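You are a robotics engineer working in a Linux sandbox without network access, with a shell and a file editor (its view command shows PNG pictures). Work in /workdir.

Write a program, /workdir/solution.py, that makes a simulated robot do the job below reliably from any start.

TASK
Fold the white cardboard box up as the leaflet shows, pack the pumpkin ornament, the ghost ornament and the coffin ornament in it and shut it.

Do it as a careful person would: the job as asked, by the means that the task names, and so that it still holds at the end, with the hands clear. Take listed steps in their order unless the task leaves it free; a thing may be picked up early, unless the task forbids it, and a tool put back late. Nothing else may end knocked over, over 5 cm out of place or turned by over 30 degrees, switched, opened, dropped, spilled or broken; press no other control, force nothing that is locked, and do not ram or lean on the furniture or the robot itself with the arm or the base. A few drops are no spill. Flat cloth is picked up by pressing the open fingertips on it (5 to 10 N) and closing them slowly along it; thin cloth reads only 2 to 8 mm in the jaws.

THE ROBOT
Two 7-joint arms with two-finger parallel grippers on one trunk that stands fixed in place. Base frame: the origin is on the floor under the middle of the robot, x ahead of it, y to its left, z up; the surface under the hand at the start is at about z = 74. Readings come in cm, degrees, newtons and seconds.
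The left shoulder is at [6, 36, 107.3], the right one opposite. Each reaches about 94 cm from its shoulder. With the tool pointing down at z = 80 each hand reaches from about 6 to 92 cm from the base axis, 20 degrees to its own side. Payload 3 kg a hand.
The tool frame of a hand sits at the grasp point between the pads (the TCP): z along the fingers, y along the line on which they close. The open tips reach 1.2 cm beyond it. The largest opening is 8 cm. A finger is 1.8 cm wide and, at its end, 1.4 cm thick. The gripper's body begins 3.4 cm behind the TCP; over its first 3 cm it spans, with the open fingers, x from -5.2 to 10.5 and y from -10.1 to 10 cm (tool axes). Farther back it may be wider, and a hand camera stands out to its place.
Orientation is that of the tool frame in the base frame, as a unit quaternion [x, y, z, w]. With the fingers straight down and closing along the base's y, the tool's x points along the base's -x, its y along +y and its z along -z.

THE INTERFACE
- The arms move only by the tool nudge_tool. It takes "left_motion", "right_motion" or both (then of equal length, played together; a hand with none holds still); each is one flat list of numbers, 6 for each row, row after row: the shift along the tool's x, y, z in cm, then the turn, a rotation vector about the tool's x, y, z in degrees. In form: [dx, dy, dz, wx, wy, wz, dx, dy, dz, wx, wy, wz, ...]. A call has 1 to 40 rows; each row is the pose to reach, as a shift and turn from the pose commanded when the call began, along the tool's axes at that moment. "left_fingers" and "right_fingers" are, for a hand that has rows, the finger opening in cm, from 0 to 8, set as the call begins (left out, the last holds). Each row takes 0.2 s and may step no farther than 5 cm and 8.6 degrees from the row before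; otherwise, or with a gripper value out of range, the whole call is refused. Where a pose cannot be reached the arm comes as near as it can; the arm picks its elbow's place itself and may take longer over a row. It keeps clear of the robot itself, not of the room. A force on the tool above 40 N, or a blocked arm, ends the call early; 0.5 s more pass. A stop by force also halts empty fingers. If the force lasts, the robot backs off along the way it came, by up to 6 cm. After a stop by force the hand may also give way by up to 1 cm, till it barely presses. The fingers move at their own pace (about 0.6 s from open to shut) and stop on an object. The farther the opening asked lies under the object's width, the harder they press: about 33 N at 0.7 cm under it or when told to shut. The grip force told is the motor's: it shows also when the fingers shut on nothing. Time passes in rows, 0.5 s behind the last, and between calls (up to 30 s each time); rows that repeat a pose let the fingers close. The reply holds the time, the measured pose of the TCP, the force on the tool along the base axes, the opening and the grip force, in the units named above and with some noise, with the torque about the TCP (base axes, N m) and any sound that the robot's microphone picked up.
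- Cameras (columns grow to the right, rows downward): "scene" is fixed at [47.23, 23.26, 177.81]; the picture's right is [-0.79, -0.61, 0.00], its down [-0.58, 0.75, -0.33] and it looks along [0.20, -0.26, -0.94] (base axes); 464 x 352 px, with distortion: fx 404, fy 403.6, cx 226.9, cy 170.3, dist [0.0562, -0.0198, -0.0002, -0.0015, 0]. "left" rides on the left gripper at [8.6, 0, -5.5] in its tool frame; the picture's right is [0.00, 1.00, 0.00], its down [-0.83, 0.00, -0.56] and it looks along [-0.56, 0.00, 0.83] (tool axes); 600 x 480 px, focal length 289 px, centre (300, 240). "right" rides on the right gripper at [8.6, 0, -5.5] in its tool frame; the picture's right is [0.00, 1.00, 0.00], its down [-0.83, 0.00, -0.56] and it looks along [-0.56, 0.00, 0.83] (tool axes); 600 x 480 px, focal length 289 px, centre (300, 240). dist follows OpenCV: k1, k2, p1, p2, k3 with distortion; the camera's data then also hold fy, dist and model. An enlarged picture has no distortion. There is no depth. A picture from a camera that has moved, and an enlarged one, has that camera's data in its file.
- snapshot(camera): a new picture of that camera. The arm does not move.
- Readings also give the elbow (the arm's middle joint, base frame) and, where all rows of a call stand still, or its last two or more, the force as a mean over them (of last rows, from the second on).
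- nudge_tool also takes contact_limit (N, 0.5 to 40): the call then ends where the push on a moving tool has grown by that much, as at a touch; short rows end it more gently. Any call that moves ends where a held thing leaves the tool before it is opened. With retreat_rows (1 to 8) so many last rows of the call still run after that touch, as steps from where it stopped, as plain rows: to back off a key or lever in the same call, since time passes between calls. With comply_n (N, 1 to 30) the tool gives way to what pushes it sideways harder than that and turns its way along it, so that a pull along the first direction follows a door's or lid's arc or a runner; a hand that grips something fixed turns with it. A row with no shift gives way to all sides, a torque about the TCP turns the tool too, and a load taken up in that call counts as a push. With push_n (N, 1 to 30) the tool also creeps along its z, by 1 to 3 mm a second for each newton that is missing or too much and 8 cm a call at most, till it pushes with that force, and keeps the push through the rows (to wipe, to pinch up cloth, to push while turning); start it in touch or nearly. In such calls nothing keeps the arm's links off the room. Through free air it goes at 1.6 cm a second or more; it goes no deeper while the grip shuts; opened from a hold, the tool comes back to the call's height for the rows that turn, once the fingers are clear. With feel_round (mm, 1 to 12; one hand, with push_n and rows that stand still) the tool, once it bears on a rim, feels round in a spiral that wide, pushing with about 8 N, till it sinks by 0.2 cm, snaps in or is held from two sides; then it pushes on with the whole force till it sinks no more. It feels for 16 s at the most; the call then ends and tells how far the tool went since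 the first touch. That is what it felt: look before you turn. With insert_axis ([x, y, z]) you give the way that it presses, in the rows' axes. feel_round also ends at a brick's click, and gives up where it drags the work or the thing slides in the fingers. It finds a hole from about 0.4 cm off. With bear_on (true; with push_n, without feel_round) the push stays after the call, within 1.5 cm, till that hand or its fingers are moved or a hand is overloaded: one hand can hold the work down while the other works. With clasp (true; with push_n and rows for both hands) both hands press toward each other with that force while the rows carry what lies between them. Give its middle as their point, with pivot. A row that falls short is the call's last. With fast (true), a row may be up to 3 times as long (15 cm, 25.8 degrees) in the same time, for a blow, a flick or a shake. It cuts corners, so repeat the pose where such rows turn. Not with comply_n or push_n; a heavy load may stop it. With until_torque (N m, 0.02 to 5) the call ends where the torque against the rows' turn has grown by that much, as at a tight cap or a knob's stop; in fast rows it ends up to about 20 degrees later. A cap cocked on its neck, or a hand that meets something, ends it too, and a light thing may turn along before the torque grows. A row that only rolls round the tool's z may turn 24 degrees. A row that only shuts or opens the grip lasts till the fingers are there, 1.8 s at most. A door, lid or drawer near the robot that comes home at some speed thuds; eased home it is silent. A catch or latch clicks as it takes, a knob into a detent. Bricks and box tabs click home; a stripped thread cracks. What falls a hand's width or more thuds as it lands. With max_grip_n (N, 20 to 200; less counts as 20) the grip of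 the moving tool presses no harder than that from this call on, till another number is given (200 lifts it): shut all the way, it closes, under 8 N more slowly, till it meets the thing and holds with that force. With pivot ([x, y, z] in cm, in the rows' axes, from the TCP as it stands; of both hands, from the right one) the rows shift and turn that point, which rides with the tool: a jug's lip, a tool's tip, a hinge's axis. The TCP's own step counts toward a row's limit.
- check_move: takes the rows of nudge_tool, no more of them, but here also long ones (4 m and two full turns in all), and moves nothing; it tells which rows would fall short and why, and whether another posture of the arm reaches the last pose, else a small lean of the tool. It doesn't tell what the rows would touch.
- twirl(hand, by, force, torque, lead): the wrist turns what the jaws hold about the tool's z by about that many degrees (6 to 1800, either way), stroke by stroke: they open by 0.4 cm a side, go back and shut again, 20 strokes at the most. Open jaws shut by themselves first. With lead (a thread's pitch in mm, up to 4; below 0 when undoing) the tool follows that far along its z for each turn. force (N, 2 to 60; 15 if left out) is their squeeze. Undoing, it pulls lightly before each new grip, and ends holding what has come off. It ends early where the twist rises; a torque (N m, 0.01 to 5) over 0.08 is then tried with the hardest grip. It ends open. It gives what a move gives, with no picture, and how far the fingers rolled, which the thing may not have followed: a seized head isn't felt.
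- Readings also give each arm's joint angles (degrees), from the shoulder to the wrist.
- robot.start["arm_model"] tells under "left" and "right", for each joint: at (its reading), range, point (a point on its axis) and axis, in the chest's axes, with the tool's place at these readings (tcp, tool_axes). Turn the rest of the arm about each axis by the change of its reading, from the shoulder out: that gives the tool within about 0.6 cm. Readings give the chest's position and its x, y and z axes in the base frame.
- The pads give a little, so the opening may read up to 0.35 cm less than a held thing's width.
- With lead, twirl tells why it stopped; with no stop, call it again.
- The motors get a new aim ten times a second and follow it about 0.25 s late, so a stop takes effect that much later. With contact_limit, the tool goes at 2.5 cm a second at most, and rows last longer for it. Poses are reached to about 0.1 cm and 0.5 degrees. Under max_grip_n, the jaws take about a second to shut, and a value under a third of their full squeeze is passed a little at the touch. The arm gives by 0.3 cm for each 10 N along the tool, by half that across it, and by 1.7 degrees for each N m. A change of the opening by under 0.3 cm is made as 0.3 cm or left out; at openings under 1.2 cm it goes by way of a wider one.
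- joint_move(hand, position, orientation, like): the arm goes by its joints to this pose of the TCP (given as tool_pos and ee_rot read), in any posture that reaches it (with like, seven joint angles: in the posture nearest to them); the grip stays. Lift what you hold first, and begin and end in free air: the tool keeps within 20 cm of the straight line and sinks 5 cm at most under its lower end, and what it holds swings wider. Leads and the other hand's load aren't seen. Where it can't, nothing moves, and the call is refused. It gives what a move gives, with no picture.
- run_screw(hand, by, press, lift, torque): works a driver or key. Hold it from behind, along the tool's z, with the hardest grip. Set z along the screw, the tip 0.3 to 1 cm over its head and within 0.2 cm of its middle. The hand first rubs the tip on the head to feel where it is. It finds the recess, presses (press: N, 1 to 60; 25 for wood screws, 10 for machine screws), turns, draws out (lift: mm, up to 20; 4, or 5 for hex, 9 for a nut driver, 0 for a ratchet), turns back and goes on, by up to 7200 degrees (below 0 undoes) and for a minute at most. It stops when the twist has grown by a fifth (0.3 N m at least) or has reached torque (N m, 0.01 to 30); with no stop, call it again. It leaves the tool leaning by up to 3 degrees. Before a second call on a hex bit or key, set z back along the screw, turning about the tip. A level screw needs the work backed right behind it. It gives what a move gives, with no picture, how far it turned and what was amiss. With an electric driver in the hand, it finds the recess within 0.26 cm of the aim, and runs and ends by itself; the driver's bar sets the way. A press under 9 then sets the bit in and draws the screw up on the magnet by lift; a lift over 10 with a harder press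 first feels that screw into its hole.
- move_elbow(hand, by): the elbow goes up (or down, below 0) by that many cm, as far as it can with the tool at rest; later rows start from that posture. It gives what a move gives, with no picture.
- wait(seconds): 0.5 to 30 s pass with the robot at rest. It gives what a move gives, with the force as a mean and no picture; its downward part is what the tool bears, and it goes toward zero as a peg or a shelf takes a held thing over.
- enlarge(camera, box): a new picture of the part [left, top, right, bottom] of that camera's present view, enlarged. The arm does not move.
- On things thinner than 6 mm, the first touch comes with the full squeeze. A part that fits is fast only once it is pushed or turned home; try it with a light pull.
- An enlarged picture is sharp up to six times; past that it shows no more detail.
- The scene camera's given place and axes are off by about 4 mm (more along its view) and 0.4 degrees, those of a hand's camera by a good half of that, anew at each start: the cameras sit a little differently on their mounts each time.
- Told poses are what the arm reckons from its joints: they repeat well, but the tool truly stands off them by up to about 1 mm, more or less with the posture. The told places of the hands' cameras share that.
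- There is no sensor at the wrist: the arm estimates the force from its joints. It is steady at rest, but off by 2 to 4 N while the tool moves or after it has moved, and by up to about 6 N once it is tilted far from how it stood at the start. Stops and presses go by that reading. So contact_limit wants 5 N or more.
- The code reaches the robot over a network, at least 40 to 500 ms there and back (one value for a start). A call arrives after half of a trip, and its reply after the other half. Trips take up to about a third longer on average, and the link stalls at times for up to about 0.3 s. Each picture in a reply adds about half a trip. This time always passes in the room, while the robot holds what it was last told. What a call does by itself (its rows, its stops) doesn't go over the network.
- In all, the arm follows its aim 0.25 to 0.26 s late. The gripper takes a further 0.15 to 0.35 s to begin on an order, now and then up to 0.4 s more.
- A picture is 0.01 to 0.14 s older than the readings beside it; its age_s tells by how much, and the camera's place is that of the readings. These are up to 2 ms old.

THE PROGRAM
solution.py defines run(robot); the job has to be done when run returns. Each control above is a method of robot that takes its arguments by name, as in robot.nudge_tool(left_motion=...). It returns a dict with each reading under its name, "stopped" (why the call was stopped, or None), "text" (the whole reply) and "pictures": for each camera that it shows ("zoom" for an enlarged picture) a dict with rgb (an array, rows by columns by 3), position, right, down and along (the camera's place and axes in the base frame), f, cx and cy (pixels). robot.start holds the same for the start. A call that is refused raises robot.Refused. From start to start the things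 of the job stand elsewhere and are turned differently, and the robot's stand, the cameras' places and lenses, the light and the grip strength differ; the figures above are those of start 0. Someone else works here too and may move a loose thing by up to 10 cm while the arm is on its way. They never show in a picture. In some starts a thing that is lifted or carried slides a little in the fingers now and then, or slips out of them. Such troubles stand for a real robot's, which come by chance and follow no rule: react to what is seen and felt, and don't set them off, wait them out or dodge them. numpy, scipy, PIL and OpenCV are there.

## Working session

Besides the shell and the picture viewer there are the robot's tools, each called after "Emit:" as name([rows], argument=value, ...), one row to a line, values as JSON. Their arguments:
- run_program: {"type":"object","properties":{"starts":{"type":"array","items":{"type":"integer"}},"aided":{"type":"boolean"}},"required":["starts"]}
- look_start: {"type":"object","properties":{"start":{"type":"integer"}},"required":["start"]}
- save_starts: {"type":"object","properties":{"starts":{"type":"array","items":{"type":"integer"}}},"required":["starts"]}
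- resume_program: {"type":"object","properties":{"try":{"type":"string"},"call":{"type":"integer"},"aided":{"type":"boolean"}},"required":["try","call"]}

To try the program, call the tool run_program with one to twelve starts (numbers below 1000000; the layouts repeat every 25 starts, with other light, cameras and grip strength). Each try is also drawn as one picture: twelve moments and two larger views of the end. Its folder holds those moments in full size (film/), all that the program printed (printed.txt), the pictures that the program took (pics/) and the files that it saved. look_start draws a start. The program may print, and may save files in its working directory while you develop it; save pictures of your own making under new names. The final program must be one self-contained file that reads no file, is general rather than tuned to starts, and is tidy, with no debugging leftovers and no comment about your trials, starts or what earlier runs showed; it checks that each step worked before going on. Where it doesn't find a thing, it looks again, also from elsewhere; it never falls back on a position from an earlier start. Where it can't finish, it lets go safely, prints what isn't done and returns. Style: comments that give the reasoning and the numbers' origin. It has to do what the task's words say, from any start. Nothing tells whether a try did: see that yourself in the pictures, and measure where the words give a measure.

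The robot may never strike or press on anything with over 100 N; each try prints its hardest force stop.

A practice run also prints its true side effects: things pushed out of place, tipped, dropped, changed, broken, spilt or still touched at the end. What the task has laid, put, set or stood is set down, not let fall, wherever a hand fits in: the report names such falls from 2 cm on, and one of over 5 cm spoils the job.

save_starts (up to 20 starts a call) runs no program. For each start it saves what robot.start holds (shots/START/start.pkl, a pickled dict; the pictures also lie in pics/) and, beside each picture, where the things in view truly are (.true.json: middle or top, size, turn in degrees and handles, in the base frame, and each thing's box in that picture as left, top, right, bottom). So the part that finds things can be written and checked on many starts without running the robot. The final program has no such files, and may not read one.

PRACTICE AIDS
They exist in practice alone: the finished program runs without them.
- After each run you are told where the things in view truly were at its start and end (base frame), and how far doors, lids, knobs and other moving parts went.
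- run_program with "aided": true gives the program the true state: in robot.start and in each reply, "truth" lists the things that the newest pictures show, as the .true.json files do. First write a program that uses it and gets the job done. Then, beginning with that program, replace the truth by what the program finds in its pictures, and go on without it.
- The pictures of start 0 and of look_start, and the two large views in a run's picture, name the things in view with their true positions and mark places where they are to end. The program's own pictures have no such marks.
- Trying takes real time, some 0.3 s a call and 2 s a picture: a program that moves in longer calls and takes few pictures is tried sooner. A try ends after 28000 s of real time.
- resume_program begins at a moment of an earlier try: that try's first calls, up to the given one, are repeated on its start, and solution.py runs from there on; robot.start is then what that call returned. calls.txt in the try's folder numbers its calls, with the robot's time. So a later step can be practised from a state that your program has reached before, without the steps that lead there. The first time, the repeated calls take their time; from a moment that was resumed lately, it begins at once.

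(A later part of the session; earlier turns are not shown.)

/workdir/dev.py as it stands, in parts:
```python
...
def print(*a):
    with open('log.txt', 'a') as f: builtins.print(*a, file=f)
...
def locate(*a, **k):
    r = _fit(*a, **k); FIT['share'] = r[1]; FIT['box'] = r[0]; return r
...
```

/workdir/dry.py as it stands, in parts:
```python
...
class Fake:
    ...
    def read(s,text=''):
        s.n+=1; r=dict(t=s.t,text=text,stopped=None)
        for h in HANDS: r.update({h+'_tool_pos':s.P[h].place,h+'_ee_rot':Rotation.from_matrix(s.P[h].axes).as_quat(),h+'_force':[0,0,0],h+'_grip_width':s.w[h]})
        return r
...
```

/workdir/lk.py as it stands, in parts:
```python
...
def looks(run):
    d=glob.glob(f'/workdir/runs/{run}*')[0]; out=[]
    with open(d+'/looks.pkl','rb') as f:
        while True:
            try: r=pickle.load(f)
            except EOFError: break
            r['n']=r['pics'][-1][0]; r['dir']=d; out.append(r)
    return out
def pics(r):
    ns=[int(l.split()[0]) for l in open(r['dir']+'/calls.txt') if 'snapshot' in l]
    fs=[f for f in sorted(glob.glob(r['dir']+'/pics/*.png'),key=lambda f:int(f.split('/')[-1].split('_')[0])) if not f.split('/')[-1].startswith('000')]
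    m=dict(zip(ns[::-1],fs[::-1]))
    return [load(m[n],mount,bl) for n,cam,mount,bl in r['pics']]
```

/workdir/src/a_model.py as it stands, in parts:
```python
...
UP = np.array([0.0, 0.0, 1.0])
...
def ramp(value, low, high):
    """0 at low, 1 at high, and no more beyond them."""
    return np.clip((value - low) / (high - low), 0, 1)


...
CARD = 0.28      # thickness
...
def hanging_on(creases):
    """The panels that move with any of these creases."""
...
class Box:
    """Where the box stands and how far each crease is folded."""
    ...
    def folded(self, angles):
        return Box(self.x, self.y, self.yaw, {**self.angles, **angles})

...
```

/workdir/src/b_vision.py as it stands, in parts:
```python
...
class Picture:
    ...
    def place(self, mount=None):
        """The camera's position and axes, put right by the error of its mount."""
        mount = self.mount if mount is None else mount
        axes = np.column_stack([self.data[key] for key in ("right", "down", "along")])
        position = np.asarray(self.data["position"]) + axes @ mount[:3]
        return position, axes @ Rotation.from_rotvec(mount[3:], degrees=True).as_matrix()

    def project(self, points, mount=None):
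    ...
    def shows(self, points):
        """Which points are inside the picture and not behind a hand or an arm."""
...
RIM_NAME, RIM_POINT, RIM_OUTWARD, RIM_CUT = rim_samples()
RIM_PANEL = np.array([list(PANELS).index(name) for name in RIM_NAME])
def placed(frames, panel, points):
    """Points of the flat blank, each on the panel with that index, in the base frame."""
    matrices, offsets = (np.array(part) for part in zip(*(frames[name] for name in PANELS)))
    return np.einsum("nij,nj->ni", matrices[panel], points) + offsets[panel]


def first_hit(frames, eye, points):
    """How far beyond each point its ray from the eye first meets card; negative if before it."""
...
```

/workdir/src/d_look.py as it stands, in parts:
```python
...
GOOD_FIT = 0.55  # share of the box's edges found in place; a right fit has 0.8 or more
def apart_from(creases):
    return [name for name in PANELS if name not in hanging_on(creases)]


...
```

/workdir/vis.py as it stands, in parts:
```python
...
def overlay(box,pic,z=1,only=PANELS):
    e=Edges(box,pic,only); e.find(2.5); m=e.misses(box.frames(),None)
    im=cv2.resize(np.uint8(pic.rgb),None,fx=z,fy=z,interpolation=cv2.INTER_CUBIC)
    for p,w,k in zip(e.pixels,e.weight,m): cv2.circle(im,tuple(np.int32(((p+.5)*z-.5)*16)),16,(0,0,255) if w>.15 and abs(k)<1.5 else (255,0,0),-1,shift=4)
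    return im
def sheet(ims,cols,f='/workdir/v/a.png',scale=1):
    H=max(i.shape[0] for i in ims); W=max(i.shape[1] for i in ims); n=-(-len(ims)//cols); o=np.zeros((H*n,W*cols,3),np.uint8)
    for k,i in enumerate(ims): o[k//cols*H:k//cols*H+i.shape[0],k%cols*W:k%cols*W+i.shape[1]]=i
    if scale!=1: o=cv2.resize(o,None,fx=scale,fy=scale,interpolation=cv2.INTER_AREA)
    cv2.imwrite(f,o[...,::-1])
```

```bash
cd /workdir; sed -n 330,600p src/e_job.py
```

```text
        def tip(out, up, lean):
            return part_at(leaning(lean, box.v), [HALF_WIDE, 0, TIP], crease + box.v * out + UP * up)

        def pushing(angle):
            return against(leaning(42, box.v), crease + UP * CARD / 2, box.v, angle, 3.1)

        if self.angle("flap") < 10:
            axes = tool_axes(box.v * sind(6) - UP * cosd(6), -box.u)
            self.station(hand, axes, out=LID_STATION)
            self.lift_edge(hand, axes, crease, box.v, length)
            self.move(hand, self.aim[hand].up(2).shifted(box.v * 2), step=1.5)
        self.move(hand, tip(7, 4, 0), tip(5, 1, 0), fingers=0, step=1.5)
        self.move(hand, tip(4.8, 0.25, 0), step=0.3)
        self.move(hand, tip(3.9, 0.35, 3), tip(3.4, 1.3, 15), tip(2.3, 2.3, 30), step=0.4, swing=4)
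        self.move(hand, *map(pushing, steps(50, FLAP_BEND.angle, 5)), swing=4, hold=2)
        self.wait(FLAP_BEND.seconds)
        self.move(hand, *map(pushing, steps(FLAP_BEND.angle, 50, 9)), pushing(50).up(4).shifted(box.v), hold=1)

    def fold_wing(self, su):
        # The hands are too close here for this one to rise, so it comes and goes low, by the flap.
        box, hand = self.box, self.box.back
        gate = Pose(box.at(su * 11, 31, 6.5), leaning(30, box.v))
        axes = leaning(22, box.v)
        self.move(hand, gate)
        self.raise_elbow(hand)
        self.move(hand, Pose(box.at(su * 12, 23, 6.5), axes))
        self.bend_inward(hand, wing_name(su), axes, box.at(su * WING, 23, 0), box.u * su, WING_WIDTH, WING_BEND,
                         height=gate.place[2])
        self.move(hand, self.aim[hand].at_least(gate.place[2]), gate)

    def fold_lid_panels(self):
        """These are bent while the lid still lies on the table, which alone can back their creases."""
        # A lid to the left is brought as near the robot's middle as can be, where the arms have most room.
        self.make_room(FLAP_ROOM if self.box.lid_side < 0 else np.inf, front_room=END + 5)
        back, front = self.box.back, self.box.front
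        self.station(back, out=LID_STATION)
        self.station(front, leaning(38, -self.box.v))
        self.hold_down(front, 17.5, 38)
        self.look(back, out=LID_STATION)
        if self.angle("flap") < FLAP_BEND.least:
            self.fold_flap()
        wings = [wing_name(su) for su in (1, -1)]
        for su in (1, -1):
            if self.angle(wing_name(su)) < WING_BEND.least:
                self.fold_wing(su)
        self.station(back, out=LID_STATION)
        self.release(front)
        self.station(front)
        self.look(back, "flap", *wings, out=LID_STATION)
        self.expect(["flap"], FLAP_BEND.least)
        self.expect(wings, WING_BEND.least)

    # ---- packing

    def bring_in_reach(self):
        """Upright, the right hand reaches 80 cm from its shoulder, and the slots lie up to 3.5 cm off the middle."""
        shoulder = SHOULDER["right"]
        if np.linalg.norm((self.box.origin - shoulder)[:2]) > 76.5:
            # The bent flap ends at v = 30.2, and a finger beside an ornament stands 2 cm over the board's edge.
            y = self.strip[0] + (33 if self.box.lid_side < 0 else FRONT_ROOM)
            x = shoulder[0] + np.sqrt(75.5 ** 2 - (y - shoulder[1]) ** 2)
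            self.shift_box(np.clip(x, WORK_X - 4.5, WORK_X), y)
        self.station("left", leaning(33, self.outward("left")), out=LID_STATION)

    def take(self, name, middle, head):
        """Grip the ornament across its width. Gives the pose at which it rests on what it lay on."""
        ornament = ORNAMENTS[name]
        axes = toward_shoulder("right", middle, head)
        low = part_at(axes, [0, 0, TIP], (middle + head * ornament.grip) * [1, 1, 0] + UP * TABLE)
        self.move("right", low.up(5), fingers=ornament.width + 1.4)
        self.move("right", low.up(2.4), step=1)
        grip = low.up(self.feel("right", low.up(1.25), 1.7) - low.place[2] + GRIP_HEIGHT)
        self.move("right", grip, step=0.5)
        self.work("right", fingers=0, hold=6, max_grip_n=25)
        if abs(self.opening("right") - ornament.width) > 0.8:
            raise Trouble(f"the fingers did not get the {name}")
        return grip

    def set_down(self, name, pose):
        """By touch, since the ornament may have slid in the fingers."""
        self.move("right", pose.up(1.2), step=1)
        self.feel("right", pose.up(0.6), 1.2)
        self.move("right", Pose(self.pose("right").place, pose.axes), step=0.3)
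        self.move("right", fingers=ORNAMENTS[name].width + 0.7, hold=4, max_grip_n=200)
        self.move("right", pose.up(6), step=1.2)

    def pack(self, name):
        self.bring_in_reach()
        middle, head = self.find_ornament(name)
        grip = self.take(name, middle, head)
        u, v, along_v = SLOTS[name]
        height = TABLE + HEIGHT + 0.8 + GRIP_HEIGHT + TIP  # no higher than the walls need
        try:
            self.look("left", out=14)
            self.station("left", out=LID_STATION)
            slot = self.box.at(u, v, CARD + GRIP_HEIGHT)
            axes = toward_shoulder("right", slot, self.box.u if along_v else self.box.v)
            end = part_at(axes, [(middle - grip.place) @ grip.axes[:, 0], 0, TIP], slot)
            self.move("right", grip.at_least(height), step=1.2)
            self.move("right", end.at_least(height), step=2.5, swing=6)
        except Dropped:
            raise
        except Trouble:
            self.move("right", grip.at_least(height), step=2.5)
            self.set_down(name, grip)
            raise
        self.set_down(name, end)
        found = self.inspect(name, slot + UP, axes[:, 0])
        if not found or np.linalg.norm((found[0] - slot)[:2]) > 1.3:
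            raise Trouble(f"the {name} does not lie in its place")

    # ---- leaflet steps 7 and 9: the back wall and the lid

    def raise_lid(self):
        """By the near wing, far enough that it stays 20 degrees up and a finger gets under it."""
        box, hand = self.box, self.box.back
        grip = Pose(box.at(-WING, 21.5, 3.9), leaning(46, box.v))  # palm clear of the wing and of the flap

        def swung(angle):
            return grip.turned(box.at(0, END, CARD / 2), np.cross(box.v, UP), angle)

        self.fly(hand, grip.up(5), fingers=2.4)
        self.move(hand, grip, step=1)
        self.work(hand, fingers=0, hold=4)
        self.move(hand, *map(swung, steps(0, 66, 4)), hold=10)
        self.move(hand, *map(swung, steps(66, 31, 6)), hold=1)
        self.work(hand, fingers=2.4, hold=3)
        self.move(hand, self.aim[hand].up(6))

    def swing_lid_over(self):
        """Push the back wall upright and the lid past it, ending with a press on the crease between them."""
        box, hand = self.box, self.box.back

        def pushing(wall, lid, radius, lean):
            crease = box.at(0, END + WALL * cosd(wall), CARD / 2 + WALL * sind(wall))
            return against(leaning(lean, box.v, camera_on_top=False), crease, box.v, wall + lid, radius)

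        # Angles of the back wall and the lid, the finger's place on the lid and its lean. The wall's
        # crease is the weaker, so it is upright before the wings come down between the sides.
        keys = np.array([(18, 0, 13.6, 42), (45, 3, 13.6, 42), (79, 9, 13, 42), (90, 20, 12, 40),
                         (90, 40, 6, 35), (90, 50, 3, 30), (90, 58, 1.5, 28)])
        start = pushing(*keys[0])
        self.station(hand, start.axes, fingers=0, out=LID_STATION)
        self.move(hand, start.shifted(box.v * 5), start, step=1.5)
        for a, b in zip(keys, keys[1:]):
            size = max(abs((b - a)[:2].sum()) / 4, abs(b[2] - a[2]) / 0.8)
            self.move(hand, *(pushing(*a + (b - a) * share) for share in steps(0, 1, 1 / size)))
        crease = part_at(leaning(28, box.v, camera_on_top=False), [0.55, 0, TIP], box.at(0, 8.22, 5.17))
        self.press(hand, crease, 20, touching=True)

    def tuck_flap(self):
        """One finger brings the lid down while the other bends the flap in to pass the wall's top."""
        box, hand = self.box, self.box.front

        def ray(angle):
            return np.array([cosd(angle), sind(angle)])

        def cupping(lid):  # the upper finger 2 cm before the flap's crease, the lower 2 cm down the flap
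            hinge, flap = np.array([2 * END + 0.3, HEIGHT]), lid + 103
            upper = hinge + (LID - 2) * ray(lid) + CARD / 2 * ray(lid - 90)
            span = upper - (hinge + LID * ray(lid) + 2 * ray(flap) + CARD / 2 * ray(flap - 90))
            return *upper, np.degrees(np.arctan2(span[1], span[0])), np.linalg.norm(span)

        start = self.jaws(*cupping(153))
        away = start.up(4).shifted(box.v * -9)
        self.move(hand, self.aim[hand].up(1).shifted(box.v * -6), Pose(away.place, self.aim[hand].axes))
        self.move(hand, away, start.shifted(start.axes[:, 2] * -3), fingers=cupping(153)[3])
        self.move(hand, start, step=0.4, hold=1)
        self.move(hand, *(self.jaws(*cupping(lid)) for lid in steps(153, 167, 1)), hold=1)
        inward, up, tilt, _ = cupping(167)
        self.work(hand, self.jaws(inward, up, tilt - 8, 5.5), fingers=5.5, step=0.5, hold=2)

    def press_lid_home(self):
        hand = self.box.front
        self.move(hand, self.jaws(3.3, 5.6, 15, 5.5), step=0.3, swing=2, hold=1)
        self.move(hand, self.jaws(3.3, HEIGHT - 0.2, 15, 5.5), step=0.2, hold=10)

    def lid_angle(self):
        """180 when the lid lies level on the box."""
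        return self.angle("back wall") + self.angle("lid")

    def shut(self):
        back, front = self.box.back, self.box.front
        self.station(back, out=LID_STATION)
        if self.lid_angle() < 150:
            # Leaning this far, the front hand holds the box and stays out of the lid's way.
            on_wall = resting(leaning(55, -self.box.v), self.box.at(0, -EAR, HEIGHT + 0.05), 5)
            self.station(front, on_wall.axes, fingers=5)
            self.fly(front, on_wall.up(1.2))
            self.press(front, on_wall, 16)
            self.look(back, out=LID_STATION)
            if self.angle("back wall") < 18:
                self.raise_lid()
                self.look(back, "back wall", out=LID_STATION)
                self.expect(["back wall"], 15)
            self.swing_lid_over()
            self.release(front)
            self.tuck_flap()
        else:  # the flap is in already and only the last push is lacking
            above = self.jaws(3.3, 10, 15, 5.5)
            self.station(front, above.axes, fingers=5.5)
            self.fly(front, above)
        self.press_lid_home()
        for hand in (back, front):
            self.release(hand)
            self.station(hand)
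        self.wait(5)  # a lid that isn't held by its flap opens within this time
        self.box = self.box.folded({"back wall": 88, "lid": 92, "flap": 87})
        self.look(front, "lid")
        if self.lid_angle() < 175:
            raise Trouble("the lid did not stay shut")

    # ---- when something goes wrong

    def let_go(self):
        """Open a little, back away along the fingers, and then each hand to its own side."""
        for stage in ("open", "back", "aside"):
            for hand, side in zip(HANDS, (1, -1)):
                here = self.pose(hand)
                try:
                    if stage == "open":
                        self.move(hand, here, fingers=min(8, self.opening(hand) + 1), step=0.5, hold=3,
                                  max_grip_n=200)
                    elif here.place[2] < CLEAR:
                        shift = here.axes[:, 2] * -4 if stage == "back" else np.array([0, 8 * side, 6])
                        self.move(hand, here.shifted(shift), step=1)
                except Trouble:
                    pass  # a hand that is stopped here still gets its next stage


def run(robot):
    job = Job(robot)
    # What is to be done, the step that does it, and the creases that it may leave at any angle.
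    plan = [
        ("find the blank", lambda: job.strip or job.find_box(), ()),
        ("raise the sides", job.raise_sides, [side_name(su) for su in (1, -1)]),
        ("fold the back ears", lambda: job.fold_ears(1), [ear_name(su, 1) for su in (1, -1)]),
        ("fold the front ears", lambda: job.fold_ears(-1), [ear_name(su, -1) for su in (1, -1)]),
        ("lock the front wall", job.lock_front_wall, ["front wall", "wall top", "inner wall"]),
        ("fold the flap and the wings", job.fold_lid_panels, ["flap", wing_name(1), wing_name(-1)]),
        *((f"pack the {name}", lambda name=name: job.pack(name), ()) for name in SLOTS),
        ("shut the lid", job.shut, ["back wall", "lid", "flap"]),
        ("take the hands away", lambda: [job.park(hand) for hand in HANDS], ()),
    ]
    for number, (what, step, creases) in enumerate(plan):
        for attempt in range(4):
            try:
                if attempt:
                    job.find_box(creases)
                step()
                break
            except (Trouble, robot.Refused) as trouble:
                print(f"Trying to {what}: {trouble}")
                job.let_go()
        else:
            print("Not done:", "; ".join(entry[0] for entry in plan[number:]))
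            return
    print("The box is folded, packed and shut.")
```

```bash
cd /workdir; cat dev.py build.py lk.py t7.py ed.py; cat rep.py
```

```text
# ======================= development tail =======================
import builtins, json, pickle, time, traceback
np.set_printoptions(precision=2, suppress=True, linewidth=200)
def print(*a):
    with open('log.txt', 'a') as f: builtins.print(*a, file=f)
TRACE = [0]; NAMES = set(Job.__dict__) | set(Lookout.__dict__)
class Spy:
    def __init__(s, robot): s.r = robot; s.start = robot.start; s.Refused = robot.Refused; s.n = N0; s.t = robot.start['t']; s.T = {}; s.note(robot.start)
    def note(s, r):
        s.t = r.get('t', s.t); t = r.get('truth') or []
        if isinstance(t, dict): t = t.get('things', [])
        s.now = {x['name'].replace('white cardboard box ', '').replace('white cardboard box', 'box'): x for x in t}; s.T.update(s.now)
    def __getattr__(s, k):
        def call(**kw):
            r = getattr(s.r, k)(**kw); s.n += 1; s.note(r)
            if 'left_joint angles' in r and k in ('nudge_tool', 'move_elbow'):
                with open('q.jsonl', 'a') as o: o.write(json.dumps([s.n, [f.name for f in traceback.extract_stack() if f.name in NAMES][:3], *(np.array(r[h + x]).tolist() for x in ('_joint angles', '_force', '_tool_pos') for h in HANDS)]) + '\n')
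            for l in r['text'].split('\n'):
                if l.startswith('heard') or 'out of reach' in l or (k == 'check_move' and 'every row' not in r['text']): print(f'  [{s.n}] {l[:170]}')
            if TRACE[0] and k == 'nudge_tool':
                c = changes(JOB, .7); h = [h for h in HANDS if h + '_motion' in kw][0]
                if c or h + '_fingers' in kw: print(f'    [{s.n}]', c, f'{h[0]} w{r[h + "_grip_width"]} g{r[h + "_grasp_force"]:.0f} z{r[h + "_tool_pos"][2] - 74:.2f} F{r[h + "_force"][1]:.0f},{r[h + "_force"][2]:.0f}')
            if r.get('stopped'): print(f'  [{s.n}] STOP', r['stopped'][:150])
            return r
        return call
def short(n): return ''.join(w[0] for w in n.split()).upper() if ' ' in n else n
def true_angles(job, T):
    far, near = ('right', 'left') if job.box.lid_side > 0 else ('left', 'right'); out = {}
    for n in PANELS:
        k = n.replace('far', far).replace('near', near).replace('wing', 'lid wing').replace('flap', 'lid flap')
        if k in T and 'now' in T[k]: out[n] = T[k]['now']
    return out
def nm(n): return {'far wing': 'fw', 'near wing': 'nw'}.get(n, short(n))
LAST = {}
def changes(job, lim=1.9):
    if not job.box: return ''
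    out = []; b = job.robot.T.get('box')
    if b:
        d = np.round([b['centre'][0] - job.box.x, b['centre'][1] - job.box.y], 1)
        if np.abs(d).max() > .15 and (lim > 1 or np.abs(d - LAST.get('off', 0)).max() > .11): LAST['off'] = d; out.append(f'off{d}')
    for n, a in true_angles(job, job.robot.now).items():
        if abs(a - LAST.get(n, 0)) > lim: LAST[n] = a; out.append(f'{nm(n)}={a:.0f}')
    return ' '.join(out)
_fit, _init, _pic, _match = locate, Job.__init__, Job.picture, match_ornament
FIT = {}
def locate(*a, **k):
    r = _fit(*a, **k); FIT['share'] = r[1]; FIT['box'] = r[0]; return r
def match_ornament(name, plan):
    r = _match(name, plan); t = JOB.robot.T.get(name + ' ornament')
    print(f'  [{JOB.robot.n}] {name} s{r[0]:.2f} {r[1][:2]} {np.degrees(np.arctan2(r[2][1], r[2][0])) - 90:.0f}', *([t['centre'], t['yaw'], t['tilt']] if t else [])); return r
def init(s, robot):
    global JOB; JOB = s; _init(s, robot)
    if STATE:
        s.aim = {h: Pose(np.array(p), np.array(R)) for h, (p, R) in STATE['aim'].items()}; s.box = Box(*STATE['box'])
        s.mounts = {k: np.array(v) for k, v in STATE['mounts'].items()}; s.strip = tuple(STATE['strip']); s.clicks = STATE.get('clicks', 0)
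def picture(s, cam):
    p = _pic(s, cam); p.n = s.robot.n; return p
Job.__init__, Job.picture = init, picture
_measure = Job.measure
def measure(s, pictures, creases=(), **k):
    prior = s.box; t0 = time.process_time(); mounts = [p.mount for p in pictures]; FIT.clear()
    try: _measure(s, pictures, creases, **k); err = None
    except Trouble as e: err = e
    b = s.robot.T.get('box'); A = true_angles(s, s.robot.T); got = FIT['box']
    with open('looks.pkl', 'ab') as f: pickle.dump(dict(pics=[(p.n, p.camera, p.mount, p.blockers) for p in pictures], prior=(prior.x, prior.y, prior.yaw, prior.angles), creases=list(creases), true=b and (*b['centre'][:2], b['yaw'], A)), f)
    o = f'  [{s.robot.n}] look {pictures[0].camera[0]} s{FIT["share"]:.2f} ({got.x:.1f},{got.y:.1f},{got.yaw:.0f})'
    if b: o += f' e{np.array([got.x - b["centre"][0], got.y - b["centre"][1], wrapped(got.yaw - b["yaw"])])}'
    o += ''.join(f' {nm(n)}={a:.0f}' + (f'/{A[n]:.0f}' if n in A else '') for n, a in got.angles.items() if n in creases or abs(a - A.get(n, a)) > 4)
    print(o + (f' {time.process_time() - t0:.0f}s' if time.process_time() - t0 > 4 else ''))
    if HELP and b:
        bad = err or np.hypot(got.x - b['centre'][0], got.y - b['centre'][1]) > .3 or any(abs(a - A.get(n, a)) > 8 for n, a in got.angles.items())
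        if bad: print('   ^ truth used'); s.box = Box(*b['centre'][:2], b['yaw'], {n: A.get(n, a) for n, a in got.angles.items()}); return
    if err: raise err
Job.measure = measure
SKIP = [STATE['key']] if STATE else []
def top(name):
    f = getattr(Job, name)
    def g(s, *a):
        key = f'{name}{list(a)}'
        if SKIP:
            if key != SKIP[0]: return
            SKIP.pop()
        if UNTIL and key.startswith(UNTIL): raise SystemExit
        with open('state.jsonl', 'a') as o: o.write(json.dumps(dict(key=key, n=s.robot.n, t=s.robot.t, aim={h: [p.tolist(), R.tolist()] for h, (p, R) in s.aim.items()}, box=[s.box.x, s.box.y, s.box.yaw, s.box.angles], mounts={k: v.tolist() for k, v in s.mounts.items()}, strip=list(s.strip), clicks=s.clicks), default=float) + '\n')
        print(f'== [{s.robot.n}] {key} t{s.robot.t:.0f}' + (f' strip{np.array(s.strip)}' if name == 'raise_sides' else '')); return f(s, *a)
    setattr(Job, name, g)
for n in 'raise_sides fold_ears lock_front_wall fold_lid_panels pack shut'.split(): top(n)
def sub(name):
    f = getattr(Job, name)
    def g(s, *a, **k):
        TRACE[0] += name in TRACED
        try: r = f(s, *a, **k)
        finally: TRACE[0] -= name in TRACED
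        h = a[0] if a and isinstance(a[0], str) and a[0] in HANDS else None
        o = f' lag{s.lag(h)} F{s.reading[h + "_force"][2]:.0f}' if name == 'press' else f' z{r:.2f}' if name == 'feel' else f' w{s.opening("right")}' if name == 'take' else ''
        c = changes(s)
        if VERBOSE or c: print(f'  [{s.robot.n}] {name}{o} {c}')
        return r
    setattr(Job, name, g)
for n in 'press feel lift_edge bend_inward fold_ear square_sides raise_front_wall roll_front_wall seat_tabs fold_flap take set_down raise_lid swing_lid_over tuck_flap press_lid_home'.split():
    if hasattr(Job, n): sub(n)
_let = Job.let_go; FAILS = [0]
def let_go(s):
    print('   at', ' < '.join(f'{f.name}' for f in traceback.extract_tb(__import__('sys').exc_info()[2])[::-1] if f.name not in ('g', 'run', '<lambda>', 'call')), changes(s), {h[0]: s.pose(h).place for h in HANDS})
    FAILS[0] += 1
    if FAILS[0] > MAXFAIL: raise SystemExit
    _let(s)
Job.let_go = let_go
_run = run
def run(robot):
    spy = Spy(robot)
    try: _run(spy)
    except SystemExit: print('dev stop')
    except Exception: print(traceback.format_exc()[-900:])
    T = spy.T; o = ''
    if 'box' in T:
        A = true_angles(JOB, T); b = Box(*T['box']['centre'][:2], T['box']['yaw'])
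        o = f' box({b.x:.0f},{b.y:.0f},{b.yaw:.0f}) ' + ' '.join(f'{nm(n)}={A.get(n, -1):.0f}' for n in ('front wall', 'back wall', 'lid', 'flap', 'far wing', 'near wing'))
    print(f'end [{spy.n}] t{spy.t:.0f}' + o)
"""build.py final | build.py [try key] [HELP=1] [UNTIL=key] [MAXFAIL=n] [VERBOSE=0]"""
import sys,glob,json
src=''.join(open(f).read() for f in sorted(glob.glob('/workdir/src/*.py')))
args=[a for a in sys.argv[1:] if '=' not in a]; opt=dict(HELP=0,UNTIL=None,MAXFAIL=3,VERBOSE=1,TRACED='',STATE=None,N0=0)
for a in sys.argv[1:]:
    if '=' in a: k,v=a.split('=',1); opt[k]=int(v) if v.isdigit() else v
if args==['final']: open('/workdir/solution.py','w').write(src); sys.exit()
if args:
    d=glob.glob(f'/workdir/runs/{args[0]}*')[0]; S=[json.loads(l) for l in open(d+'/state.jsonl')]
    S=[s for s in S if s['key'].startswith(args[1]) or str(s['n'])==args[1]][0]; opt['STATE']=S; opt['N0']=S['n']
    print('resume',d.split('/')[-1],'call',S['n'],S['key'],'t',S['t'],[l.strip() for l in open(d+'/calls.txt') if l.split()[0]==str(S['n'])])
open('/workdir/solution.py','w').write(src+'\n'+''.join(f'{k} = {v!r}\n' for k,v in opt.items())+open('/workdir/dev.py').read())
from vis import *
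def looks(run):
    d=glob.glob(f'/workdir/runs/{run}*')[0]; out=[]
    with open(d+'/looks.pkl','rb') as f:
        while True:
            try: r=pickle.load(f)
            except EOFError: break
            r['n']=r['pics'][-1][0]; r['dir']=d; out.append(r)
    return out
def pics(r):
    ns=[int(l.split()[0]) for l in open(r['dir']+'/calls.txt') if 'snapshot' in l]
    fs=[f for f in sorted(glob.glob(r['dir']+'/pics/*.png'),key=lambda f:int(f.split('/')[-1].split('_')[0])) if not f.split('/')[-1].startswith('000')]
    m=dict(zip(ns[::-1],fs[::-1]))
    return [load(m[n],mount,bl) for n,cam,mount,bl in r['pics']]
from lk import *
import sys
exec(open('/workdir/src/c_motion.py').read()+open('/workdir/src/d_look.py').read())
class L(Lookout):
    def __init__(s): pass
_f=locate; last={}
def locate(*a,**k):
    r=_f(*a,**k); last['r']=r; return r
for run in sys.argv[1].split(','):
  for r in looks(run):
    if len(sys.argv)>2 and str(r['n']) not in sys.argv[2:]: continue
    l=L(); l.box=Box(*r['prior']); t0=time.time()
    try: l.measure(pics(r),r['creases'])
    except Trouble: pass
    b,s=last['r']; x,y,yaw,A=r['true']
    print(run,r['n'],r['pics'][0][1][0],f's{s:.2f}',np.array([b.x-x,b.y-y,wrapped(b.yaw-yaw)]),*[f'{n}={a:.0f}/{A.get(n,-1):.0f}' for n,a in b.angles.items() if n in r['creases'] or abs(a-A.get(n,a))>3],f'{time.time()-t0:.1f}s')
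class Ed:
    def __init__(s,f): s.f='/workdir/src/'+f; s.s=open(s.f).read()
    def __call__(s,a,b):
        assert s.s.count(a)==1,(a,s.s.count(a)); s.s=s.s.replace(a,b); open(s.f,'w').write(s.s)
A,V,M,L,J=[lambda a,b,f=f: Ed(f)(a,b) for f in ('a_model.py','b_vision.py','c_motion.py','d_look.py','e_job.py')]
"""rep.py RUN: anomalies only"""
import sys,glob,re,numpy as np
for d in sorted([d for a in sys.argv[1].split(',') for d in glob.glob(f'/workdir/runs/{a}*')],key=lambda d:int(d.split('start')[1])):
    out=[]; prev=''
    for l in open(d+'/log.txt'):
        l=l.strip(); keep=True
        if l.startswith('=='): keep=False
        elif '] look ' in l:
            s=float(re.search(r' s(\d\.\d+)',l)[1]); e=re.search(r'e\[(.*?)\]',l); e=np.abs(np.array(e[1].split(),float)) if e else np.zeros(3)
            keep=s<.72 or e[:2].max()>.27 or e[2]>1 or any(abs(int(a)-int(b))>6 for a,b in re.findall(r'=(-?\d+)/(-?\d+)',l))
        elif re.search(r'\] (ghost|coffin|pumpkin) s',l):
            m=re.search(r's(-?\d\.\d+) \[(.*?)\] (-?\d+)(?: \[(.*?)\] (\S+) (\S+))?',l)
            keep=float(m[1])<.6 or (m[4] and (np.linalg.norm(np.array(m[2].split(),float)-np.array(m[4].split(','),float)[:2])>.6 or abs((float(m[3])-float(m[5])+90)%180-90)>9 or float(m[6])>3))
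        elif 'heard: click, click' in l or 'hand out of reach' in l and 'row 1' in l: keep=False
        elif re.match(r'\[\d+\] \w+ ',l) and 'STOP' not in l and 'heard' not in l and 'reach' not in l:
            o=re.search(r'off\[(.*?)\]',l); keep=bool(o) and np.abs(np.array(o[1].split(),float)).max()>.7
            A=dict(re.findall(r'(\w+)=(-?\d+)',l)); A={k:int(v) for k,v in A.items()}; w=l.split()[1]
            lim={'bend_inward':[('FS',79),('NS',79),('fw',90),('nw',90)],'lift_edge':[('FS',13),('NS',13),('fw',13),('nw',13),('flap',13),('WT',7)],'fold_flap':[('flap',57)],'raise_front_wall':[('FW',47)],'raise_lid':[('BW',19)],'roll_front_wall':[('FW',88)]}.get(w,[])
            keep=keep or any(A.get(k,999)<v for k,v in lim) or (w in sys.argv[2:])
        elif l.startswith('The box is'): keep=False; out.append('DONE')
        if keep: out.append(re.sub(r'\s+',' ',l).replace(' (the readings are from after the stop)','').replace('; the commanded pose is now the measured one','')[:170])
    print('##',d.split('start')[1],'|',' '.join(out[-2:]) if out[-2:-1]==['DONE'] else out[-1]); 
    for l in out[:-2 if out[-2:-1]==['DONE'] else -1]: print('  ',l)
```

```bash
cd /workdir; cat vis.py; python3 rep.py 052 | cut -c1-170
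```

```text
import json,pickle,glob,time,numpy as np
exec(open('/workdir/src/a_model.py').read()+open('/workdir/src/b_vision.py').read())
from PIL import Image
np.set_printoptions(precision=2,suppress=True,linewidth=160)
def load(f,mount=np.zeros(6),blockers=()):
    d=json.load(open(f[:-4]+'.json')); d['rgb']=np.array(Image.open(f).convert('RGB'))
    return Picture(f[:-4].split('_')[-1],d,mount,blockers)
def truth0(s):
    T={}
    for f in glob.glob(f'/workdir/shots/{s}/**/*.true.json',recursive=True):
        d=json.load(open(f)); d=d['things'] if isinstance(d,dict) else d
        for t in d: T[t['name']]=t
    return T
def overlay(box,pic,z=1,only=PANELS):
    e=Edges(box,pic,only); e.find(2.5); m=e.misses(box.frames(),None)
    im=cv2.resize(np.uint8(pic.rgb),None,fx=z,fy=z,interpolation=cv2.INTER_CUBIC)
    for p,w,k in zip(e.pixels,e.weight,m): cv2.circle(im,tuple(np.int32(((p+.5)*z-.5)*16)),16,(0,0,255) if w>.15 and abs(k)<1.5 else (255,0,0),-1,shift=4)
    return im
def sheet(ims,cols,f='/workdir/v/a.png',scale=1):
    H=max(i.shape[0] for i in ims); W=max(i.shape[1] for i in ims); n=-(-len(ims)//cols); o=np.zeros((H*n,W*cols,3),np.uint8)
    for k,i in enumerate(ims): o[k//cols*H:k//cols*H+i.shape[0],k%cols*W:k%cols*W+i.shape[1]]=i
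    if scale!=1: o=cv2.resize(o,None,fx=scale,fy=scale,interpolation=cv2.INTER_AREA)
    cv2.imwrite(f,o[...,::-1])
## 100 | DONE end [538] t1075 box(60,17,-180) FW=90 BW=89 lid=93 flap=87 fw=94 nw=90
   [530] look l s0.72 (59.4,16.9,180) e[-0.38 -0.06 -0.37] lid=86/93
## 101 | DONE end [535] t1023 box(59,19,-180) FW=90 BW=88 lid=94 flap=86 fw=94 nw=89
   [398] ghost s0.54 [62.34 16.67] -86 [62.4, 16.6, 75.2] -88.0 0
   [441] pumpkin s0.54 [ 61. -23.5] -62 [60.8, -23.4, 75.8] -72.0 0
## 102 | end [302] t723 box(63,21,-179) FW=0 BW=-0 lid=0 flap=0 fw=0 nw=0
   [197] look l s0.82 (63.2,21.4,-179) e[-0.07 -0.13 -0.32] FFE=63/90 NFE=63/92
   Trying to fold the front ears: the far front ear and the near front ear did not stay bent
   at expect < fold_ears {'l': array([63.05, 38.31, 94.61]), 'r': array([63.49, 4.39, 94.45])}
   [223] look l s0.87 (63.2,21.4,-179) e[-0.05 -0.13 -0.28] FFE=90/90 NFE=9/92
   [237] look l s0.74 (63.2,21.3,-179) e[-0.06 -0.08 -0.35] NFE=15/92
   [249] look l s0.81 (63.2,21.3,-179) e[-0.05 -0.06 -0.32] FFE=66/90 NFE=66/94
   Trying to fold the front ears: the far front ear and the near front ear did not stay bent
   at expect < fold_ears {'l': array([63.05, 38.33, 94.52]), 'r': array([63.44, 4.34, 94.46])}
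   [275] look l s0.86 (63.3,21.4,-179) e[-0.01 -0.04 -0.31] FFE=102/90 NFE=10/94
   [290] look l s0.68 (63.3,21.4,-179) e[-0. -0.04 -0.2 ] FFE=100/90 NFE=15/94
   [302] look l s0.80 (63.3,21.3,-179) e[-0.1 -0.09 -0.23] FFE=66/90 NFE=66/94
   Trying to fold the front ears: the far front ear and the near front ear did not stay bent
   at expect < fold_ears {'l': array([63.08, 38.32, 94.53]), 'r': array([63.56, 4.39, 94.55])}
   dev stop
## 103 | end [442] t1000 box(59,20,-180) FW=52 BW=0 lid=-0 flap=63 fw=95 nw=94
   [361] look l s0.30 (57.8,20.1,180) e[-1.32 -0.23 -0.04] NS=89/84 FS=89/84 FW=90/52 WT=81/44 IW=98/61
   Trying to pack the ghost: the box is not where it should be
   at measure < measure < measure < look < shift_box < bring_in_reach < pack FW=52 WT=44 IW=61 FS=84 FFE=88 NS=84 {'l': array([58.96, 29.21, 94.48]), 'r': array([63.25, -
   [387] look l s0.53 (59.3,20.3,179) e[ 0.23 0.04 -1.12] NS=89/84 FS=89/84 FW=90/52 WT=81/44 IW=98/61
   Trying to pack the ghost: the box is not where it should be
   at measure < measure < measure < find_box off[0.2 1. ] {'l': array([ 38.02, 41.38, 100. ]), 'r': array([ 38.03, -41.36, 100.02])}
   [413] look l s0.56 (59.3,20.3,179) e[ 0.22 0.03 -1.08] NS=89/84 FS=89/84 FW=90/52 WT=81/44 IW=98/61
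   [433] look l s0.28 (59.5,20.1,180) e[ 0.38 -0.17 -0.45] NS=89/84 FS=89/84 FW=90/52 WT=81/44 IW=98/61
   Trying to pack the ghost: the box is not where it should be
   at measure < measure < measure < look < pack off[-0.2 -0. ] {'l': array([59.57, 34.33, 94.49]), 'r': array([ 66.56, -19.87, 82.78])}
   dev stop
## 105 | end [365] t706 box(63,14,-180) FW=53 BW=0 lid=-0 flap=0 fw=0 nw=0
   Trying to raise the sides: the far side did not stay bent
   at expect < raise_side < raise_sides {'l': array([38.02, 41.4 , 99.95]), 'r': array([ 38.01, -41.37, 100.03])}
   [326] look l s0.73 (63.4,9.9,-179) e[ 0.17 -0.01 -0.27] FW=90/89 WT=81/71 IW=98/102
   [339] look l s0.39 (63.7,13.5,179) e[ 0.45 -0.18 -0.84] FW=90/53 WT=81/54 IW=98/62
   Trying to fold the flap and the wings: the box is not where it should be
   at measure < measure < measure < look < shift_box < make_room < fold_lid_panels off[-0.3 -0.1] FW=53 WT=54 IW=62 FS=86 FFE=87 NS=86 NFE=88 {'l': array([63.61, 22.72, 9
   [365] look l s0.27 (57.8,9.6,180) e[-5.35 -4.07 -0.03] FW=90/53 WT=81/54 IW=98/62 flap=98/0 fw=35/0 nw=83/0 6s
   Trying to fold the flap and the wings: the box is not where it should be
   at measure < measure < measure < find_box off[5.4 4.1] {'l': array([38.02, 41.38, 99.98]), 'r': array([ 38. , -41.43, 100.02])}
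   dev stop
## 113 | end [321] t631 box(63,2,0) FW=52 BW=0 lid=-0 flap=0 fw=0 nw=0
   [256] look r s0.73 (63.6,11.1,1) e[ 0.11 -0. 0.71] FW=90/89 WT=81/71 IW=98/104
   [269] look r s0.39 (63.7,1.8,1) e[ 0.36 -0.02 0.96] FW=90/52 WT=81/54 IW=98/61
   Trying to fold the flap and the wings: the box is not where it should be
   at measure < measure < measure < look < shift_box < make_room < fold_lid_panels off[-0.2 0.1] FW=52 WT=54 IW=61 FS=86 FFE=87 NS=86 NFE=88 {'l': array([63.18, 43.75, 94
   [295] look l s0.21 (57.7,5.6,1) e[-5.55 3.81 0.7 ] FW=90/52 WT=81/54 IW=98/61 flap=101/0 fw=30/0 nw=99/0 5s
   Trying to fold the flap and the wings: the box is not where it should be
   at measure < measure < measure < find_box off[ 5.3 -3.6] {'l': array([ 37.99, 41.38, 100. ]), 'r': array([ 38. , -41.4 , 100.05])}
   [321] look l s0.21 (57.7,5.1,1) e[-5.56 3.3 0.72] FW=90/52 WT=81/54 IW=98/61 flap=95/0 fw=36/0 nw=99/0 6s
   Trying to fold the flap and the wings: the box is not where it should be
   at measure < measure < measure < find_box off[ 5.3 -3.3] {'l': array([37.98, 41.37, 99.99]), 'r': array([ 38.02, -41.45, 99.97])}
   dev stop
## 116 | end [557] t1089 box(62,15,-180) FW=90 BW=0 lid=-0 flap=63 fw=94 nw=95
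   [380] STOP stopped in row 5 (right hand): the held thing left the tool
   Trying to pack the ghost: stopped in row 5 (right hand): the held thing left the tool
   at move < pack {'l': array([61.71, 47.76, 94.44]), 'r': array([ 72.79, -23.16, 81.51])}
   [487] pumpkin s0.31 [ 81. -37.25] -98 [81.3, -22.3, 75.8] 97.0 0
   [490] pumpkin s0.15 [47.51 9.94] 50 [81.3, -22.3, 75.8] 97.0 0
   [493] pumpkin s0.30 [ 80.1 -21.72] -262 [81.3, -22.3, 75.8] 97.0 0
   [496] pumpkin s0.31 [ 81.33 -21.92] 90 [81.3, -22.3, 75.8] 97.0 0
   [499] pumpkin s0.23 [ 75. -38.08] 54 [81.3, -22.3, 75.8] 97.0 0
   [502] pumpkin s0.33 [ 80.67 -37.08] -98 [81.3, -22.3, 75.8] 97.0 0
   [506] pumpkin s0.30 [ 79.37 -37.58] -178 [81.3, -22.3, 75.8] 97.0 0
   Trying to pack the pumpkin: the pumpkin is nowhere to be seen
   at find_ornament < pack {'l': array([61.81, 47.78, 94.48]), 'r': array([ 83.77, -37.53, 88. ])}
   [538] pumpkin s0.31 [ 81.33 -22.25] -262 [81.3, -22.3, 75.8] 97.0 0
   [541] pumpkin s0.16 [48.15 10.12] -134 [81.3, -22.3, 75.8] 97.0 0
   [544] pumpkin s0.30 [ 80.11 -21.71] -262 [81.3, -22.3, 75.8] 97.0 0
   [547] pumpkin s0.30 [ 81.33 -22.08] -262 [81.3, -22.3, 75.8] 97.0 0
   [550] pumpkin s0.22 [ 75. -37.75] 42 [81.3, -22.3, 75.8] 97.0 0
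   [553] pumpkin s0.33 [ 80.67 -37.08] -98 [81.3, -22.3, 75.8] 97.0 0
   [557] pumpkin s0.30 [ 79.37 -37.58] -178 [81.3, -22.3, 75.8] 97.0 0
   Trying to pack the pumpkin: the pumpkin is nowhere to be seen
   at find_ornament < pack {'l': array([61.75, 47.79, 94.52]), 'r': array([ 83.79, -37.54, 87.98])}
   dev stop
## 118 | DONE end [555] t1230 box(64,11,-180) FW=90 BW=88 lid=94 flap=85 fw=95 nw=90
   [239] STOP stopped in row 3 (left hand): the held thing left the tool
   [246] STOP stopped in row 11 (left hand): the force on the tool passed its limit at 45 N; the commanded pose is now the me
   Trying to lock the front wall: stopped in row 11 (left hand): the force on the tool passed its limit at 45 N
   at move < work < roll_front_wall < lock_front_wall off[ 0.1 -0.2] FW=90 WT=81 IW=99 FS=89 NS=89 {'l': array([58.72, 22.3 , 75.89]), 'r': array([63.49, 11.45, 78.22])}
   [445] pumpkin s0.33 [ 81.17 -42.42] -98 [58.7, -28.8, 75.8] -82.0 0
   [449] pumpkin s0.29 [ 79.37 -42.72] -178 [58.7, -28.8, 75.8] -82.0 0
   [453] pumpkin s0.16 [50.25 3.21] -90 [58.7, -28.8, 75.8] -82.0 0
   [456] pumpkin s0.02 [ 62.14 -22.79] -6 [58.7, -28.8, 75.8] -82.0 0
   [459] pumpkin s0.30 [ 81. -41.92] -106 [58.7, -28.8, 75.8] -82.0 0
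   [462] pumpkin s0.50 [ 58.83 -28.75] -90 [58.7, -28.8, 75.8] -82.0 0
## 120 | end [155] t261 box(64,6,0) FW=0 BW=-0 lid=0 flap=-0 fw=0 nw=0
   [37] right hand would fall short: row 1, 2 (row 1: the arm is stretched; short by 6.0 cm and 6.0 degrees; no clear posture reaches the last pose from here)
   [68] look r s0.86 (68.2,6.3,44) e[-0.23 0.05 0.22] NS=60/83
   Trying to raise the sides: the near side did not stay bent
   at expect < raise_side < raise_sides off[ 0.2 -0. ] {'l': array([ 38. , 41.39, 100.05]), 'r': array([ 37.96, -41.45, 100.02])}
   [119] left hand would fall short: row 2 (row 2: the arm is stretched; short by 3.5 cm and 0.0 degrees; no clear posture reaches the last pose from here)
   [121] right hand would fall short: row 1, 2 (row 1: the arm is stretched; short by 5.8 cm and 7.0 degrees; no clear posture reaches the last pose from here)
   Trying to raise the sides: no side is in reach
   at side_plan < raise_side < raise_sides {'l': array([38.01, 41.42, 99.98]), 'r': array([ 37.98, -41.39, 99.98])}
   [153] left hand would fall short: row 2 (row 2: the arm is stretched; short by 2.5 cm and 0.0 degrees; no clear posture reaches the last pose from here)
   [155] right hand would fall short: row 1, 2 (row 1: the arm is stretched; short by 5.9 cm and 8.0 degrees; no clear posture reaches the last pose from here)
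   Trying to raise the sides: no side is in reach
   at side_plan < raise_side < raise_sides {'l': array([38.01, 41.4 , 99.99]), 'r': array([ 37.99, -41.41, 100. ])}
   dev stop
## 122 | end [468] t904 box(64,-2,-1) FW=90 BW=-0 lid=0 flap=61 fw=94 nw=130
   [339] STOP stopped in row 31 (right hand): the force on the tool passed its limit at 46 N; the commanded pose is now the m
   Trying to fold the flap and the wings: stopped in row 31 (right hand): the force on the tool passed its limit at 46 N
   at move < bend_inward < fold_wing < fold_lid_panels off[ 0.2 -0.2] nw=141 {'l': array([57.49, 21.12, 77.51]), 'r': array([63.6 , 15.8 , 75.81])}
   [403] STOP stopped in row 28 (right hand): the force on the tool passed its limit at 45 N (forearm on the other arm); the
   Trying to fold the flap and the wings: stopped in row 28 (right hand): the force on the tool passed its limit at 45 N (forearm on the other arm)
   at move < bend_inward < fold_wing < fold_lid_panels off[ 0. -0.3] nw=132 {'l': array([57.02, 21.05, 77.83]), 'r': array([63.54, 15.62, 75.83])}
   [468] STOP stopped in row 27 (right hand): the force on the tool passed its limit at 51 N (forearm on the other arm); the
   Trying to fold the flap and the wings: stopped in row 27 (right hand): the force on the tool passed its limit at 51 N (forearm on the other arm)
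   at move < bend_inward < fold_wing < fold_lid_panels off[ 0. -0.2] nw=130 {'l': array([57. , 21.03, 77.86]), 'r': array([63.53, 15.61, 75.86])}
   dev stop
```

```bash
cd /workdir; cat > t8.py <<'E'
from lk import *
import sys
ims=[]
for a in sys.argv[1:]:
    run,n=a.split(':')
    for r in looks(run):
        if str(r['n'])==n:
            x,y,yaw,A=r['true']; b=Box(x,y,yaw,A)
            for p in pics(r): ims.append(overlay(b,p)[:320])
sheet(ims,2)
E
python3 t8.py 052_start102:197 052_start102:223 052_start120:68 052_start100:530
```

```text
(no output)
```

View /workdir/v/a.png

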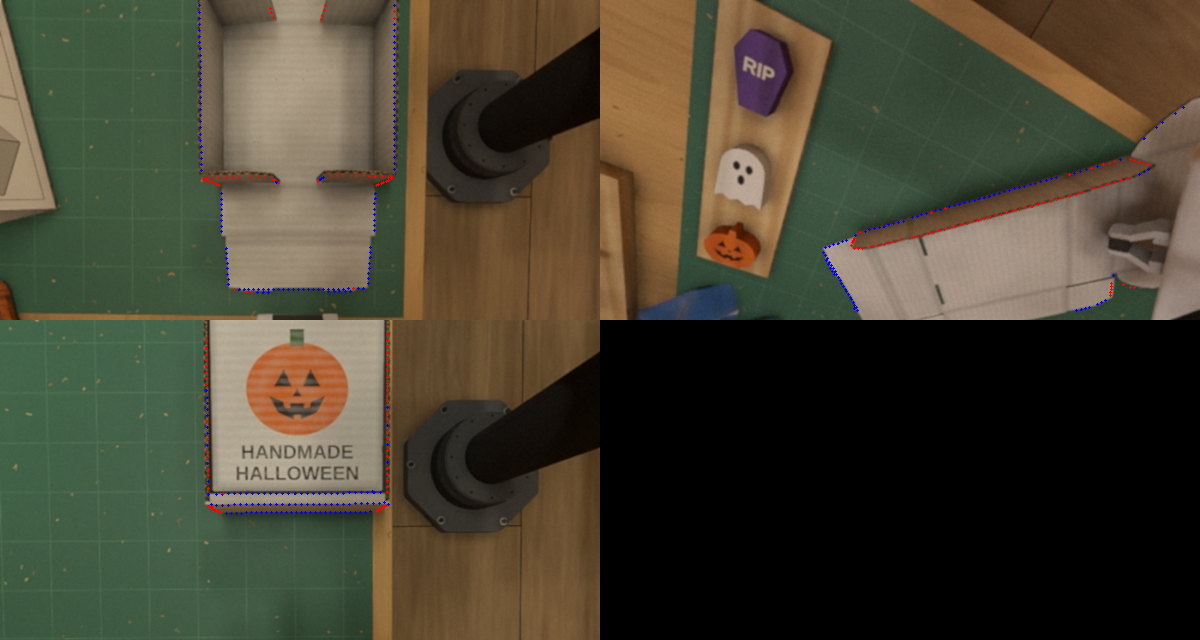

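```bash
cd /workdir; cat > t9.py <<'E'
from lk import *
import sys
exec(open('/workdir/src/c_motion.py').read()+open('/workdir/src/d_look.py').read())
def contrast_map(p):
    if not hasattr(p,'grad'):
        g=cv2.GaussianBlur(np.log(p.rgb+15),(0,0),0.8)
        p.grad=np.stack(np.gradient(g,axis=(1,0)),-1)  # rows, cols, 3, 2
    return p.grad
def crease2(box,pictures,name,lo=0.015,hi=0.06,base=.45,curve=False):
    pick=np.isin(RIM_NAME,hanging_on([name]))&RIM_CUT
    panel,local,ahead=RIM_PANEL[pick],RIM_POINT[pick]+UP*CARD/2,0.1*np.cross(UP,RIM_OUTWARD[pick])
    def support(angle):
        frames=box.folded({name:angle}).frames(); rim=placed(frames,panel,local); along=placed(frames,panel,local+ahead); total=0
        for p in pictures:
            px=p.project(rim); t=p.project(along)-px; L=np.linalg.norm(t,axis=1,keepdims=True); t=t/(L+1e-9); nrm=t[:,::-1]*[1,-1]
            use=p.shows(rim)&(first_hit(frames,p.place()[0],rim)>-0.5)
            sp=px[:,None,None]+nrm[:,None,None]*np.arange(-3,3.1,1)[:,None,None]+t[:,None,None]*np.array([-1.5,0,1.5])[:,None]
            if not hasattr(p,'lg'): p.lg=cv2.GaussianBlur(np.log(p.rgb+15),(0,0),0.7)
            prof=cv2.remap(p.lg,np.float32(sp.reshape(len(px),-1,2)),None,cv2.INTER_LINEAR).reshape(len(px),7,3,3).mean(2)
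            c=np.abs(np.diff(prof,axis=1)).max(axis=(1,2))
            total+=((ramp(c,lo,hi)-base)*use).sum()
        return total
    S=[support(a) for a in range(0,100,3)]
    return (3*int(np.argmax(S)),np.array(S))
if __name__=='__main__':
  for run in sorted(glob.glob('runs/05[0-4]*')):
    run=run[5:]
    try: R=looks(run)
    except Exception: continue
    for r in R:
        if not r['creases'] or not r['true']: continue
        x,y,yaw,A=r['true']; P=pics(r); box=Box(*r['prior'])
        rough,share=locate(box,P,apart_from(r['creases'])); box=rough if share>GOOD_FIT else box
        if np.hypot(box.x-x,box.y-y)>.6: continue
        o=[]
        for c in r['creases']:
            a,S=crease2(box,P,c); box=box.folded({c:a}); t=A.get(c,-1)
            other=S[np.abs(np.arange(0,100,3)-t)>12].max(); mine=S[np.abs(np.arange(0,100,3)-t)<=12].max() if t<110 else -99
            if abs(a-t)>6 or mine-other<4: o.append(f'{c}={a}/{t:.0f}({mine:.0f},{other:.0f})')
        if o: print(run,r['n'],len(P),*o)
E
time python3 t9.py
```

```text
050_start0 69 1 near side=75/83(43,11)
050_start0 166 1 far back ear=87/90(8,4)
050_start0 199 1 far front ear=84/88(8,6) near front ear=87/90(8,7)
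050_start0 347 1 flap=60/63(19,18)
050_start13 165 1 far back ear=90/90(8,4) near back ear=90/91(8,4)
050_start13 354 2 flap=51/63(28,21) near wing=0/0(19,18)
050_start13 402 2 flap=51/63(28,22) near wing=0/0(19,18)
050_start15 162 1 far back ear=87/89(8,4) near back ear=90/91(8,4)
050_start15 343 1 flap=57/60(19,19)
052_start100 68 1 near side=84/84(42,39)
052_start100 164 1 near back ear=90/91(8,5)
052_start100 352 1 flap=54/60(19,19)
052_start100 530 1 lid=78/93(5,18)
052_start101 69 1 near side=84/84(43,40)
052_start101 164 1 far back ear=87/88(8,4) near back ear=90/91(8,7)
052_start101 349 1 flap=57/60(19,19)
052_start101 527 1 lid=78/94(6,17)
052_start102 70 1 near side=84/83(43,39)
052_start102 164 1 far back ear=87/90(8,4) near back ear=90/92(8,5)
052_start103 69 1 near side=81/84(42,40)
052_start103 163 1 near back ear=90/92(8,5)
052_start103 348 1 flap=57/63(19,18)
052_start105 68 1 near side=87/84(43,41)
052_start105 124 1 far side=0/0(43,39)
052_start105 154 2 far side=0/0(86,83) near side=54/84(54,56)
052_start105 233 1 near back ear=90/91(8,5)
052_start113 68 1 near side=63/84(43,43)
052_start113 163 1 far back ear=87/90(8,4) near back ear=90/92(8,4)
052_start116 68 1 near side=84/84(43,40)
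052_start116 162 1 far back ear=87/90(8,4)
052_start116 345 1 flap=57/63(19,19)
052_start118 66 1 near side=84/84(43,40)
052_start118 160 1 far back ear=87/90(8,4) near back ear=90/91(8,5)
052_start118 272 2 wall top=0/81(81,81) inner wall=0/98(24,24)
052_start118 354 1 flap=57/62(19,19)
052_start118 547 1 lid=78/94(6,17)
052_start120 68 1 near side=81/83(43,39)
052_start120 143 2 far side=0/0(86,86)
052_start122 68 1 near side=66/83(41,43)
052_start122 163 1 near back ear=90/91(8,4)
052_start122 365 2 flap=51/61(31,13) near wing=87/81(27,22)
052_start122 429 2 flap=51/61(32,17) near wing=87/81(28,21)
real	0m41.053s
user	0m40.462s
sys	0m0.186s
```

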